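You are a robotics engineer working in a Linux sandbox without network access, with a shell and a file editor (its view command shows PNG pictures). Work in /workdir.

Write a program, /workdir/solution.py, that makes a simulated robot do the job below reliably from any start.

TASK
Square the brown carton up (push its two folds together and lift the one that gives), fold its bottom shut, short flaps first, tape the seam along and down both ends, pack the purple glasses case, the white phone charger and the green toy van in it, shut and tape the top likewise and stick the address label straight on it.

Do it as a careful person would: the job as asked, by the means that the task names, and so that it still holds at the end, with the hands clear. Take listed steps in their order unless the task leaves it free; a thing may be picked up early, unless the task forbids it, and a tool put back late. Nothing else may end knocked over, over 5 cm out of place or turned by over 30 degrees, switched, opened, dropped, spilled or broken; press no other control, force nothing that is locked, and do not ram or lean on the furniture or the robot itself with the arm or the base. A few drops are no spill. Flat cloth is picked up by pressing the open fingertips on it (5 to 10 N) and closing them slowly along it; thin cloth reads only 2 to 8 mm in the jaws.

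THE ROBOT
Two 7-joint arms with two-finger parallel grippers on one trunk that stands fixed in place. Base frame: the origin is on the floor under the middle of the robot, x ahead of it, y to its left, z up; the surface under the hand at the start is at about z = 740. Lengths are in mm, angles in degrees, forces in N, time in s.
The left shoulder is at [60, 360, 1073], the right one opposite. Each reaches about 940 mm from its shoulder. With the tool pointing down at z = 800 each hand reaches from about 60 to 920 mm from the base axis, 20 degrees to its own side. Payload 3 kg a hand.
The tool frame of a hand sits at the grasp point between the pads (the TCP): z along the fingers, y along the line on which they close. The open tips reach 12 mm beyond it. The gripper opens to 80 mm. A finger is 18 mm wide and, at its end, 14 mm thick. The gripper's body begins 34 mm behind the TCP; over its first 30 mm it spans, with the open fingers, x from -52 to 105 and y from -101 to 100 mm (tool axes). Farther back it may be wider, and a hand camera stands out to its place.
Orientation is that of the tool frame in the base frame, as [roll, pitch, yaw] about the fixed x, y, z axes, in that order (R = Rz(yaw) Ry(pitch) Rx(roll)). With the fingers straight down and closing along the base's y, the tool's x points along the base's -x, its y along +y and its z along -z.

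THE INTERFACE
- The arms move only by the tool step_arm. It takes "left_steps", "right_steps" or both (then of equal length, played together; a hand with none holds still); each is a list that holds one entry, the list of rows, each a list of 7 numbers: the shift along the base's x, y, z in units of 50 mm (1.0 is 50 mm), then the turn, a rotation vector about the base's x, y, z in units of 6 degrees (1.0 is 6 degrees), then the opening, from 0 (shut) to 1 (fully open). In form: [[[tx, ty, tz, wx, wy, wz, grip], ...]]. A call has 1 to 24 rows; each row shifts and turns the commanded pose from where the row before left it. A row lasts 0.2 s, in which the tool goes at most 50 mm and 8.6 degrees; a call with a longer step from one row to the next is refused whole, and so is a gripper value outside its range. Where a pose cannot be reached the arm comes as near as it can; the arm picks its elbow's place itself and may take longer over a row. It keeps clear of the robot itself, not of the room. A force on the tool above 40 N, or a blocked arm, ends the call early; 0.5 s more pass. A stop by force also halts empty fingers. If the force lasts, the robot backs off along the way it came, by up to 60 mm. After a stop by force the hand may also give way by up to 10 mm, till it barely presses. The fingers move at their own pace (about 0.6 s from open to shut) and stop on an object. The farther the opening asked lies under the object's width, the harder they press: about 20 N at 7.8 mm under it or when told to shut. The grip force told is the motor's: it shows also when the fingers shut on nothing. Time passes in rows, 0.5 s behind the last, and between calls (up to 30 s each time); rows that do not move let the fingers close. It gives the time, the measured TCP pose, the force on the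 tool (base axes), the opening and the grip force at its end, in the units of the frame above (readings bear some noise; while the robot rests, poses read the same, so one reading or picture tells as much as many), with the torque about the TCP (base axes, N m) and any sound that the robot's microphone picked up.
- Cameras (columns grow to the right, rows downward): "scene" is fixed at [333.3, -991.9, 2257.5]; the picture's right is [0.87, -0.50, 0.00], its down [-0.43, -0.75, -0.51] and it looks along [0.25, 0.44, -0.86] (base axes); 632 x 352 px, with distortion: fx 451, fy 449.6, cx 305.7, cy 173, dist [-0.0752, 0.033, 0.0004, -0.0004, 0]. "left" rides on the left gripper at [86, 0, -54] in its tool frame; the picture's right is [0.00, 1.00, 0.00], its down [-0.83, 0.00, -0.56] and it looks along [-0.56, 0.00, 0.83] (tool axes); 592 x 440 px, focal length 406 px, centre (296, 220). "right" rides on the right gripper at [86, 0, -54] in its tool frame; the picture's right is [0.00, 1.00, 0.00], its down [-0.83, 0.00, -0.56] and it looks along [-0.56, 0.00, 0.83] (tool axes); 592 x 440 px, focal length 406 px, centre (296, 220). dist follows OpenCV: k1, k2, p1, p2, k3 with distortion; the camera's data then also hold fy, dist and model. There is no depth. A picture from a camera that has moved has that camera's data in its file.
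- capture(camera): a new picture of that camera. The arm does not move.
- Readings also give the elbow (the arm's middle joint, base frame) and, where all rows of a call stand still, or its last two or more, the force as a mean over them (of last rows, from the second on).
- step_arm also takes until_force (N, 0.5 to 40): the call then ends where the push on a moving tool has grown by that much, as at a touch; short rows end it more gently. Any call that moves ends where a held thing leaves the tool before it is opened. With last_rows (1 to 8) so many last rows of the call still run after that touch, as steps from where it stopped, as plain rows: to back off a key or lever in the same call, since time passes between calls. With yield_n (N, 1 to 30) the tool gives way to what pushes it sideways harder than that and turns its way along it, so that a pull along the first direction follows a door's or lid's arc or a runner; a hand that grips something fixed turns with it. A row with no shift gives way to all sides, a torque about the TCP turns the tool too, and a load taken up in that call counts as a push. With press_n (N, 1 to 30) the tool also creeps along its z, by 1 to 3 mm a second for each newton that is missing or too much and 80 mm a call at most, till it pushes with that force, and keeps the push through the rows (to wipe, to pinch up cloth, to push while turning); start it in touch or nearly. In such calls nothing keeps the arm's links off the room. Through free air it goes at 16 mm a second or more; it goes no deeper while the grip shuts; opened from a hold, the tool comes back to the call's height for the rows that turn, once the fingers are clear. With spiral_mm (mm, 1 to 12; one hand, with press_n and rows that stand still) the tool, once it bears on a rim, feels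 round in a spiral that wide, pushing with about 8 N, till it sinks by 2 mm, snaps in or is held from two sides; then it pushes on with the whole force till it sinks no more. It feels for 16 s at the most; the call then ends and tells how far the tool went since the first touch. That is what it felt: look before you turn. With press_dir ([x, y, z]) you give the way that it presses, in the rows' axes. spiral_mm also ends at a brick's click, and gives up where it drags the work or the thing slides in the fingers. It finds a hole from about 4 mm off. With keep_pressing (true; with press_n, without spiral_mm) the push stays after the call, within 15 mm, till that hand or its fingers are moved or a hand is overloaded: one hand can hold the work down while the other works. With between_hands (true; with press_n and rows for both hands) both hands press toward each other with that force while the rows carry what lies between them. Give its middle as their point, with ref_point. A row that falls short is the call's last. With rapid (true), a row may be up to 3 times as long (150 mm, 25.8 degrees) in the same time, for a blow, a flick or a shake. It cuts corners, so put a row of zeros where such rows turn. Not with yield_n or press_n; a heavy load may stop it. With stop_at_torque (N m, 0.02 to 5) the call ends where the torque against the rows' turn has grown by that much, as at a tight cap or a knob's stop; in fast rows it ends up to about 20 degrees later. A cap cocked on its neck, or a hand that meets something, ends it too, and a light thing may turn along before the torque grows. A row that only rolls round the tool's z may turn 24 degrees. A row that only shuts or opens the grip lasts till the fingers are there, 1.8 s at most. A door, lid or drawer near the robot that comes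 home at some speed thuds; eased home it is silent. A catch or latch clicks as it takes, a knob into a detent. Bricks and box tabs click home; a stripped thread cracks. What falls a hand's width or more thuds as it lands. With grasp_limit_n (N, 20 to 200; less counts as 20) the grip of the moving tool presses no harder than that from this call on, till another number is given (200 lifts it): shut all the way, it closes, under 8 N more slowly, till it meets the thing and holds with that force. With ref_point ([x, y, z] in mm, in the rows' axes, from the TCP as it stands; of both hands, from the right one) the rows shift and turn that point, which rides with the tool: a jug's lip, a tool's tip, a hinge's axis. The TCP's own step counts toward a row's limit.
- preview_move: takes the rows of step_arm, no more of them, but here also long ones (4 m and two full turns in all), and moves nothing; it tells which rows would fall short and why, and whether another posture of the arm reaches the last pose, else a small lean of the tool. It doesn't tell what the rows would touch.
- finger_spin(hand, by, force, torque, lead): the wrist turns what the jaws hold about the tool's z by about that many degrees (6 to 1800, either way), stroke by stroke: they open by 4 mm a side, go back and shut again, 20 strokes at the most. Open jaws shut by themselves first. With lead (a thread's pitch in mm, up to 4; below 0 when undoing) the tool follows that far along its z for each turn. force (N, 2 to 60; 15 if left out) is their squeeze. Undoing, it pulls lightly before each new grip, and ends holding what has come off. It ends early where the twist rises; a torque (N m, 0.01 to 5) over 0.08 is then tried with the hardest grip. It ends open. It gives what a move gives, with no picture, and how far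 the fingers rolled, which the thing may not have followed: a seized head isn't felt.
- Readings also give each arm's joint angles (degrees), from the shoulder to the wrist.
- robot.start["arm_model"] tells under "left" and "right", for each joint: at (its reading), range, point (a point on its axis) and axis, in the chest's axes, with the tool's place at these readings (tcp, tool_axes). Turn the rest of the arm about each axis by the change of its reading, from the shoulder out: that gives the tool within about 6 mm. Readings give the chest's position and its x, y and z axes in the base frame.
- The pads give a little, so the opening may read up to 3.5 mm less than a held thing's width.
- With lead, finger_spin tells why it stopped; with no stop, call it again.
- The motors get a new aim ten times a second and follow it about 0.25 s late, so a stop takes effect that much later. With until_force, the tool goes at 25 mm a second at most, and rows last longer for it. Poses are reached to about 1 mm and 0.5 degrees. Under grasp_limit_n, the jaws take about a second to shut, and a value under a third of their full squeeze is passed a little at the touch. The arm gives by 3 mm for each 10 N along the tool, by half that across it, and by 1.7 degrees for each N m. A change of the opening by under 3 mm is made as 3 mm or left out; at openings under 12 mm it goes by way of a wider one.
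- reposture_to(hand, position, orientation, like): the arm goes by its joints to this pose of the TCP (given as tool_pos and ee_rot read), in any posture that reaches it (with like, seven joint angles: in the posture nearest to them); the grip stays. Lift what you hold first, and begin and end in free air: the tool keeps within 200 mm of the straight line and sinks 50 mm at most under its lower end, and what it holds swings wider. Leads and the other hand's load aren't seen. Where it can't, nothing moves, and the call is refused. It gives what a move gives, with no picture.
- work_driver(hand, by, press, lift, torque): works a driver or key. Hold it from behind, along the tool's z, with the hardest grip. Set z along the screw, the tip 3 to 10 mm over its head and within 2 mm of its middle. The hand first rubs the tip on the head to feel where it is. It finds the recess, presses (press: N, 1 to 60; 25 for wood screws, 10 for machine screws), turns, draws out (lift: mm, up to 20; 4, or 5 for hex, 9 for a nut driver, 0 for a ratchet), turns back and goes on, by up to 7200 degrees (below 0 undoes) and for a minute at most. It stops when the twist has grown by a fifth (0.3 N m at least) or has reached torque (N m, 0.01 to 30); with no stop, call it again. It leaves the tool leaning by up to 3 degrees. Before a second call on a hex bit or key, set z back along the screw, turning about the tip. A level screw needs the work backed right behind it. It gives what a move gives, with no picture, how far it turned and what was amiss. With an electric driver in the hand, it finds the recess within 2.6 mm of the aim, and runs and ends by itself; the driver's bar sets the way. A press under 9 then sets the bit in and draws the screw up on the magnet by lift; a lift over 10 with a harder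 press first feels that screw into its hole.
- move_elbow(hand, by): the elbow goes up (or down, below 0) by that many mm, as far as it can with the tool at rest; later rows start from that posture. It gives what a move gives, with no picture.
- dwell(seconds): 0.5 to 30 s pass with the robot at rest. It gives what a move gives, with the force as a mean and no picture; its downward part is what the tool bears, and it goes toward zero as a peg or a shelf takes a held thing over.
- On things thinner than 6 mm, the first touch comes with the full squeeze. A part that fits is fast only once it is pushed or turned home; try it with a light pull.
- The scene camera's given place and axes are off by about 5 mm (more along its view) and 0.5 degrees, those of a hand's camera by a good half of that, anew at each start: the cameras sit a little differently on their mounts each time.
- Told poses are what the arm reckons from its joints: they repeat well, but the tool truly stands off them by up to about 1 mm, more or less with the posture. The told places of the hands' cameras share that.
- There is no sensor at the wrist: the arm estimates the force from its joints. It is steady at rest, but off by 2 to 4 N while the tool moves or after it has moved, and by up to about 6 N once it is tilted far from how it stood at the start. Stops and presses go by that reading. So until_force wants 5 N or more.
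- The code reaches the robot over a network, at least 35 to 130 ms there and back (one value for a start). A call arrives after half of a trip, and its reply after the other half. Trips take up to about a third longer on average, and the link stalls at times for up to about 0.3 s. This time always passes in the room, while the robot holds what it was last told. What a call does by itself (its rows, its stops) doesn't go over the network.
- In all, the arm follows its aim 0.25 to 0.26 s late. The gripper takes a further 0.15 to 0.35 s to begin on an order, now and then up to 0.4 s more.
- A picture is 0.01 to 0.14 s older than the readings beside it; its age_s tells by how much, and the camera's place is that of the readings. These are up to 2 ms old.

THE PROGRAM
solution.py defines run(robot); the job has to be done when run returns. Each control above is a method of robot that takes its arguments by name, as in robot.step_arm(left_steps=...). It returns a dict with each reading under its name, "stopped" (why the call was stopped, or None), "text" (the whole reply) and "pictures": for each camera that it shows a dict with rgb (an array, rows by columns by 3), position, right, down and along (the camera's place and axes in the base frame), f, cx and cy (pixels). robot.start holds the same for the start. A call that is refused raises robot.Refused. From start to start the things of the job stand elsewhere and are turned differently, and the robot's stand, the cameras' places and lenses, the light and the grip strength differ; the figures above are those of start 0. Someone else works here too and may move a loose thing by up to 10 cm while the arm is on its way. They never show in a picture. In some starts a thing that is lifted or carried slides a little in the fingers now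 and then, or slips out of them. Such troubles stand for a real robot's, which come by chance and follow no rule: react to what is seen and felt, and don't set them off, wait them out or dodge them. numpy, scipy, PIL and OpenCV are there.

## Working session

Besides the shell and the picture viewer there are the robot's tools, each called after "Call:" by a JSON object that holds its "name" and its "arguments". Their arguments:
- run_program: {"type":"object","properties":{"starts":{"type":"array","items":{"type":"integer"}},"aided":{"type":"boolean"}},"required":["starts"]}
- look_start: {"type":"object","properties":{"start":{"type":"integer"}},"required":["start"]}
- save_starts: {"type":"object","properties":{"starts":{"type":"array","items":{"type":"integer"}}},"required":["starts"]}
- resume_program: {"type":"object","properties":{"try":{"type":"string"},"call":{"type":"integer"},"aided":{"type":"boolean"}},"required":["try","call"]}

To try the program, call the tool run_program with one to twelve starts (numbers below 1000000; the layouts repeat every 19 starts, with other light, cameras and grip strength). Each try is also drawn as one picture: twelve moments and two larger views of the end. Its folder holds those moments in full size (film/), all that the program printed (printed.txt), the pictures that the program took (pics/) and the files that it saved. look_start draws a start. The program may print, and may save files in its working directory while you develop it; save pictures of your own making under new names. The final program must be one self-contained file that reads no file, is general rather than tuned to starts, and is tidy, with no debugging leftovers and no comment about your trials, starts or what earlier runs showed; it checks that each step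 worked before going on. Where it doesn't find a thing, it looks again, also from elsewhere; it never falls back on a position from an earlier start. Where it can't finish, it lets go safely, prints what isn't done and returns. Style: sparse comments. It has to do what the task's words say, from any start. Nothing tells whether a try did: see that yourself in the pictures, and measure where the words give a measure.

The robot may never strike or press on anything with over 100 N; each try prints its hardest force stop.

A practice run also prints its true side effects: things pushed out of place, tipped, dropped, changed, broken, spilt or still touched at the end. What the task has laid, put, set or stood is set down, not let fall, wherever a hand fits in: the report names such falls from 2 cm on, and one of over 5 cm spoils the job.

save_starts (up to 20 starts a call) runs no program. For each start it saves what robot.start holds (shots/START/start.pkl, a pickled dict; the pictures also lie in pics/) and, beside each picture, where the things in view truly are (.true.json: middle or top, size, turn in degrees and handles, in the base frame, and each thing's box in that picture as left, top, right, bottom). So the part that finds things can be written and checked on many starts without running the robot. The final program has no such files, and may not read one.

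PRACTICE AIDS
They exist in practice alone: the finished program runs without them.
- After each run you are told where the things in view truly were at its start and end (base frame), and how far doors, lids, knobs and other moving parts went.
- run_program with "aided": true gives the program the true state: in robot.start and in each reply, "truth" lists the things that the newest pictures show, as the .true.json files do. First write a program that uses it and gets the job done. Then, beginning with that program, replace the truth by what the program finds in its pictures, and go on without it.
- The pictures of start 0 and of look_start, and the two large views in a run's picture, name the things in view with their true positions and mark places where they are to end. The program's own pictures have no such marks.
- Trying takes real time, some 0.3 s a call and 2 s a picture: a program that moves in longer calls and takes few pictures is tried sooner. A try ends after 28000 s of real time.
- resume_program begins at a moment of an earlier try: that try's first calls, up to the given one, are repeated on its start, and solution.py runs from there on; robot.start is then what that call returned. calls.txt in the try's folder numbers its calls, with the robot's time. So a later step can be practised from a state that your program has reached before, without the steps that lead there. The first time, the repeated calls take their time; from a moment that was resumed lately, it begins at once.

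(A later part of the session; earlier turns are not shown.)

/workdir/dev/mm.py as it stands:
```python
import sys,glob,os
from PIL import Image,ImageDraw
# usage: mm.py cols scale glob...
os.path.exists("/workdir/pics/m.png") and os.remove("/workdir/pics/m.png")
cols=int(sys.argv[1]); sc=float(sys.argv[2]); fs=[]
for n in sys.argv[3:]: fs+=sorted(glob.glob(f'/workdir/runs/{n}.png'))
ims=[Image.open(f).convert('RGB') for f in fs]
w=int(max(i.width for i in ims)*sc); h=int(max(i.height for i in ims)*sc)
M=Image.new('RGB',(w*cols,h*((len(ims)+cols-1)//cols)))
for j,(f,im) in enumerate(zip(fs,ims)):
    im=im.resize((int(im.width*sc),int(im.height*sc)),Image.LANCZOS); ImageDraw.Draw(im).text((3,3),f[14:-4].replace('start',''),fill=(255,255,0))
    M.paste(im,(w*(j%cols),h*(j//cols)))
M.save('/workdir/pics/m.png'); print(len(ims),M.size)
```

```bash
cd /workdir; cat runs/046_start9/log.txt | sed -e 's/stopped in row.*as was asked.*/TOUCH/' | cut -c1-170; ls runs/046_start9/v*.png | xargs -n1 basename | tr '\n' ' '
```

```text
== fold_top
217 t456 look_from:42 L 628,21,1163 F-0,-1,0 g80 R 628,-280,1164 F-1,-0,1 g80 |btf-44 ftf-44 @656,-129,742 bf-1 
218 t458 look_from:42 L 628,20,1163 F-0,-0,0 g80 R 628,-280,1164 F-1,-1,1 g80 |btf-44 ftf-44 @656,-129,742 bf-1 
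   see carton 0.87 [ 656.4 -125.7   -0.3  -43.4  -47.    -0.3   -1.5] true |btf-44 ftf-44 @656,-129,742 bf-1 0.1s
221 t462 fold_top:351 L 658,48,932 F-2,-2,-2 g44 |btf-44 @656,-129,742 bf-1 
222 t465 fold_top:352 L 657,7,889 F-1,-2,-2 g44 |btf-44 @656,-129,742 bf-1 
223 t467 fold_top:353 L 657,6,890 F-2,-5,2 g3 |btf-45 @656,-128,742 bf-1 
224 t469 fold_top:360 L 642,16,876 F3,-2,3 g3 |btf-61 @644,-130,742 bf0 
225 t472 fold_top:364 R 762,-104,904 F0,1,2 g50 |btf-61 ftf-44 @643,-130,746 bl-88 
226 t476 tuck:282 R 689,-106,855 F4,-2,5 g40 |btf-61 ftf-44 ltf88 @640,-130,742 bf-1 
227 t479 tuck:283 R 713,-104,828 F-0,0,4 g0 |btf-61 ftf-44 ltf126 @641,-130,742 bf0 
228 t482 tuck:284 R 743,-105,968 F1,-0,1 g0 |btf-61 ftf-44 ltf65 @641,-130,746 bl-88 
229 t485 fold_top:364 R 517,-105,903 F1,-0,2 g50 |btf-61 ftf-44 ltf65 @641,-130,746 bl-88 
230 t489 tuck:282 R 592,-104,853 F-0,0,5 g41 |btf-61 ftf-44 ltf65 rtf90 @643,-130,742 bf1 
231 t491 tuck:283 R 569,-105,827 F4,-1,4 g0 |btf-61 ftf-44 ltf65 rtf124 @640,-131,742 bf0 
232 t494 tuck:284 R 539,-105,968 F1,0,0 g0 |btf-61 ftf-44 ltf65 rtf64 @640,-131,746 bl-88 
233 t497 fold_top:367 R 640,-192,902 F1,-0,1 g80 |btf-61 ftf-44 ltf65 rtf64 @640,-131,742 bf-1 
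234 t499 fold_top:368 R 640,-192,853 F1,-2,4 g79 |btf-61 ftf-44 ltf92 rtf92 @639,-131,746 bl-88 
235 t500 fold_top:369 L 640,7,887 F-2,-2,2 g3 |btf-49 ftf-44 ltf91 rtf92 @639,-131,746 bl-88 
236 t502 fold_top:370 L 640,44,918 F-2,-3,-3 g30 |btf-44 ftf-44 ltf92 rtf92 @639,-131,742 bf-1 
237 t506 fold_long_flaps:331 L 571,58,967 F0,-3,-1 g50 |btf-44 ftf-44 ltf91 rtf92 @639,-131,742 bf-1 
238 t507 fold_long_flaps:332 L 570,42,888 F-3,-3,-1 g50 |btf-44 ftf-44 ltf91 rtf91 @639,-131,746 bl-88 
239 t512 fold_long_flaps:333 L 571,-85,861 F-2,-1,7 g51 |btf87 ftf-44 ltf91 rtf91 @638,-132,742 bf-1 
240 t513 fold_long_flaps:334 L 571,-85,859 F-2,-1,8 g51 |btf90 ftf-44 ltf91 rtf91 @638,-132,742 bf-1 
241 t515 fold_long_flaps:325 R 640,-178,921 F0,0,1 g80 |btf90 ftf-44 ltf90 rtf90 @638,-132,742 bf-1 
242 t518 fold_long_flaps:331 R 640,-317,967 F3,1,1 g50 |btf90 ftf-44 ltf90 rtf90 @638,-132,742 bf-1 
243 t520 fold_long_flaps:332 R 640,-301,888 F2,0,2 g50 |btf90 ftf-44 ltf90 rtf90 @638,-132,742 bf-1 
244 t525 fold_long_flaps:333 R 641,-176,861 F3,-0,8 g49 |btf90 ftf89 ltf90 rtf90 @638,-132,742 bf-1 
245 t526 fold_long_flaps:334 R 641,-176,860 F3,0,13 g49 |btf90 ftf90 ltf90 rtf90 @638,-132,742 bf-1 
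246 t528 fold_long_flaps:335 L 571,-82,943 F-1,-3,-1 g50 R 641,-178,943 F4,1,0 g50 |btf52 ftf44 ltf89 rtf89 @638,-132,742 bf-1 
== done fold_top call 247 site [ 640. -130.    0.] edge 535
== tape_top
248 t530 look_from:42 L 611,21,1083 F-1,-1,1 g80 R 611,-280,1083 F1,0,1 g80 |btf52 ftf44 ltf89 rtf89 @638,-132,742 bf-1 
   see carton 0.91 [ 639.3 -130.9   -0.3   62.    45.4] true |btf52 ftf44 ltf89 rtf89 @638,-132,843 tf-1 0.1s
251 t535 tape:420 L 560,-130,942 F-2,-1,2 g80 R 611,-409,1083 F1,0,1 g80 |btf52 ftf44 ltf89 rtf89 @638,-132,843 tf-1 
252 t537 tape:421 L 561,-131,856 F-4,0,13 g79 |btf90 ftf90 ltf90 rtf90 @638,-132,843 tf-1 
253 t541 look_from:42 R 702,-620,938 F1,-1,2 g80 |btf90 ftf90 ltf90 rtf90 @638,-132,843 tf-1 
   see tape gun 0.92 [ 779.8 -583.     9.1] true ([748.0, -598.0, 769.0], 10.0, 0) 0.0s
255 t543 take_gun:388 R 712,-621,828 F1,-0,1 g50 |btf90 ftf90 ltf90 rtf90 @638,-132,843 tf-1 
256 t546 take_gun:389 R 712,-621,767 F-0,-0,1 g50 |btf90 ftf90 ltf90 rtf90 @638,-132,843 tf-1 
257 t548 take_gun:390 R 711,-621,768 F-1,-1,1 g22 |btf90 ftf90 ltf90 rtf90 @638,-132,843 tf-1 
258 t551 take_gun:393 R 711,-621,897 F0,-2,-4 g22 |btf90 ftf90 ltf90 rtf90 @638,-132,843 tf-1 
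259 t556 tape:425 R 842,-202,984 F4,-1,-5 g22 |btf90 ftf90 ltf90 rtf90 @638,-132,843 tf-1 
260 t558 tape:425 R 843,-132,966 F3,-0,-6 g22 |btf90 ftf90 ltf90 rtf90 @638,-132,843 tf-1 
261 t559 tape:429 R 831,-131,964 F3,-0,-6 g22 |btf90 ftf90 ltf90 rtf90 @638,-132,843 tf-1 
262 t562 tape:430 R 821,-132,984 F11,-1,-6 g22 |btf90 ftf90 ltf90 rtf90 @638,-132,843 tf-1 heard: rip, snap, rip
263 t565 tape:436 R 806,-132,1038 F5,-1,-5 g22 |btf90 ftf90 ltf90 rtf90 @638,-132,843 tf-1 heard: rip
264 t568 tape:437 R 761,-131,1042 F5,1,-0 g22 |btf90 ftf90 ltf90 rtf90 @638,-132,843 tf-1 heard: rip
265 t570 tape:438 R 717,-132,1042 F5,0,5 g22 |btf90 ftf90 ltf90 rtf90 @638,-132,843 tf-1 heard: rip
266 t576 tape:441 L 640,-65,863 F-3,-2,-2 g80 |btf90 ftf90 ltf90 rtf90 @638,-132,843 tf-1 
267 t577 tape:443 L 641,-65,859 F-2,-3,12 g80 |btf90 ftf90 ltf90 rtf90 @638,-132,843 tf-1 
268 t582 tape:444 R 537,-131,996 F4,0,0 g22 |btf90 ftf90 ltf90 rtf90 @638,-132,843 tf-1 heard: rip, rip
269 t584 tape:444 R 503,-132,977 F4,-0,-0 g22 |btf90 ftf90 ltf90 rtf90 @638,-132,843 tf-1 
270 t587 tape:445 R 385,-130,978 F4,-1,-1 g22 |btf90 ftf90 ltf90 rtf90 @638,-132,843 tf-1 heard: rip, rip
271 t592 tape:446 R 337,-130,923 F4,-0,-5 g22 |btf90 ftf90 ltf90 rtf90 @638,-132,843 tf-1 
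272 t594 tape:448 R 342,-130,888 F-1,1,-6 g22 |btf90 ftf90 ltf90 rtf90 @641,-132,843 tf0 heard: rip, rip
273 t597 tape:450 R 378,-130,933 F1,-1,-6 g22 |btf90 ftf90 ltf90 rtf90 @641,-132,843 tf0 
274 t599 tape:455 R 335,-130,930 F4,-0,-4 g22 |btf90 ftf90 ltf90 rtf90 @641,-132,843 tf0 
275 t602 tape:456 R 333,-390,1024 F4,-0,-5 g22 |btf90 ftf90 ltf90 rtf90 @641,-132,843 tf0 heard: snap
276 t606 return_gun:402 R 710,-622,900 F1,-0,-4 g22 |btf90 ftf90 ltf90 rtf90 @641,-132,843 tf0 
277 t607 lower:98 R 710,-623,780 F0,-1,-2 g22 |btf90 ftf90 ltf90 rtf90 @641,-132,843 tf0 
278 t609 lower:99 R 711,-624,768 F-1,-1,-2 g22 |btf90 ftf90 ltf90 rtf90 @641,-132,843 tf0 TOUCH
279 t612 release:130 R 709,-623,898 F-0,-0,1 g50 |btf90 ftf90 ltf90 rtf90 @641,-132,843 tf0 
280 t614 tape:458 L 641,-15,908 F-3,-3,-5 g80 |btf90 ftf90 ltf90 rtf90 @641,-132,843 tf0 
== done tape_top call 281 site [ 640. -130.    0.] edge 535
== peel_label
282 t618 look_from:42 L 762,55,954 F-1,-2,2 g80 |btf90 ftf90 ltf90 rtf90 @641,-132,843 tf0 
   see label 0.94 [873.8  55.3  -0.1] true ([875.0, 55.0, 815.0], -90.0, 0) 0.0s
284 t621 peel_label:607 L 801,55,932 F-3,-2,2 g28 |btf90 ftf90 ltf90 rtf90 @641,-132,843 tf0 
285 t623 peel_label:608 L 801,55,824 F-2,-2,2 g28 |btf90 ftf90 ltf90 rtf90 @641,-132,843 tf0 
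286 t625 peel_label:609 L 826,56,822 F-2,-3,-0 g28 |btf90 ftf90 ltf90 rtf90 @641,-132,843 tf0 
287 t627 peel_label:610 L 834,55,841 F-4,-1,0 g0 |btf90 ftf90 ltf90 rtf90 @641,-132,843 tf0 
288 t629 peel_label:612 L 823,55,881 F-2,-3,-0 g0 |btf90 ftf90 ltf90 rtf90 @641,-132,843 tf0 
289 t632 peel_label:613 L 784,55,991 F-2,-2,1 g0 |btf90 ftf90 ltf90 rtf90 @641,-132,843 tf0 
== done peel_label call 290 site [ 640. -130.    0.] edge 535
== stick_label
291 t636 look_from:42 R 609,-331,1084 F0,0,1 g80 |btf90 ftf90 ltf90 rtf90 @641,-132,843 tf0 
   see carton 0.96 [ 641.7 -131.7   -0.6   88.2   92.2] true |btf90 ftf90 ltf90 rtf90 @641,-132,843 tf0 0.0s
293 t639 stick_label:629 L 600,-174,981 F-3,-1,1 g0 R 710,-335,1027 F1,0,2 g80 |btf90 ftf90 ltf90 rtf90 @641,-132,843 tf0 
294 t640 stick_label:630 L 601,-174,933 F-3,-2,1 g0 |btf90 ftf90 ltf90 rtf90 @641,-132,843 tf0 
295 t644 stick_label:631 L 588,-174,871 F-1,-3,-1 g0 |btf90 ftf90 ltf90 rtf90 @638,-132,843 tf-1 
296 t646 stick_label:632 R 668,-243,866 F1,0,1 g80 |btf90 ftf90 ltf90 rtf90 @638,-132,843 tf-1 
297 t648 stick_label:633 R 667,-242,859 F-4,-3,15 g80 |btf90 ftf90 ltf90 rtf90 @638,-131,843 tf-1 
298 t653 stick_label:634 L 527,-174,863 F-0,-3,3 g14 |btf90 ftf90 ltf90 rtf90 @638,-131,843 tf-1 
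299 t655 stick_label:635 L 497,85,991 F-1,-2,1 g14 |btf90 ftf90 ltf90 rtf90 @638,-131,843 tf-1 
300 t656 stick_label:637 R 668,-242,883 F2,-0,1 g80 |btf90 ftf90 ltf90 rtf90 @638,-131,843 tf-1 
301 t658 stick_label:639 R 664,-174,864 F1,-0,1 g30 |btf90 ftf90 ltf90 rtf90 @638,-131,843 tf-1 
302 t661 stick_label:640 R 664,-175,882 F2,2,-0 g30 |btf90 ftf90 ltf90 rtf90 @638,-131,843 tf-1 
303 t662 stick_label:639 R 626,-174,864 F0,0,1 g30 |btf90 ftf90 ltf90 rtf90 @638,-131,843 tf-1 
304 t665 stick_label:640 R 626,-174,882 F1,-0,1 g30 |btf90 ftf90 ltf90 rtf90 @638,-131,843 tf-1 
305 t666 stick_label:639 R 600,-174,864 F2,-0,1 g30 |btf90 ftf90 ltf90 rtf90 @638,-131,843 tf-1 
306 t670 stick_label:640 R 600,-174,883 F1,-0,2 g30 |btf90 ftf90 ltf90 rtf90 @638,-131,843 tf-1 
307 t671 stick_label:639 R 578,-174,864 F1,1,2 g30 |btf90 ftf90 ltf90 rtf90 @638,-131,843 tf-1 
308 t674 stick_label:640 R 578,-174,883 F1,2,2 g30 |btf90 ftf90 ltf90 rtf90 @638,-131,843 tf-1 
309 t678 look_from:42 L 599,-25,1083 F-1,-0,1 g80 R 597,-324,1085 F-0,-1,3 g80 |btf90 ftf90 ltf90 rtf90 @638,-131,843 tf-1 
   see label 0.83 [ 628.6 -173.7   -1.1] true ([628.0, -175.0, 845.0], -91.0, 0) 0.0s
== done stick_label call 312 site [ 640. -130.    0.] edge 535
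v219l.png v220r.png v247s.png v249l.png v250r.png v254r.png v281s.png v283l.png v290s.png v292r.png v310l.png v311r.png v312s.png 
```

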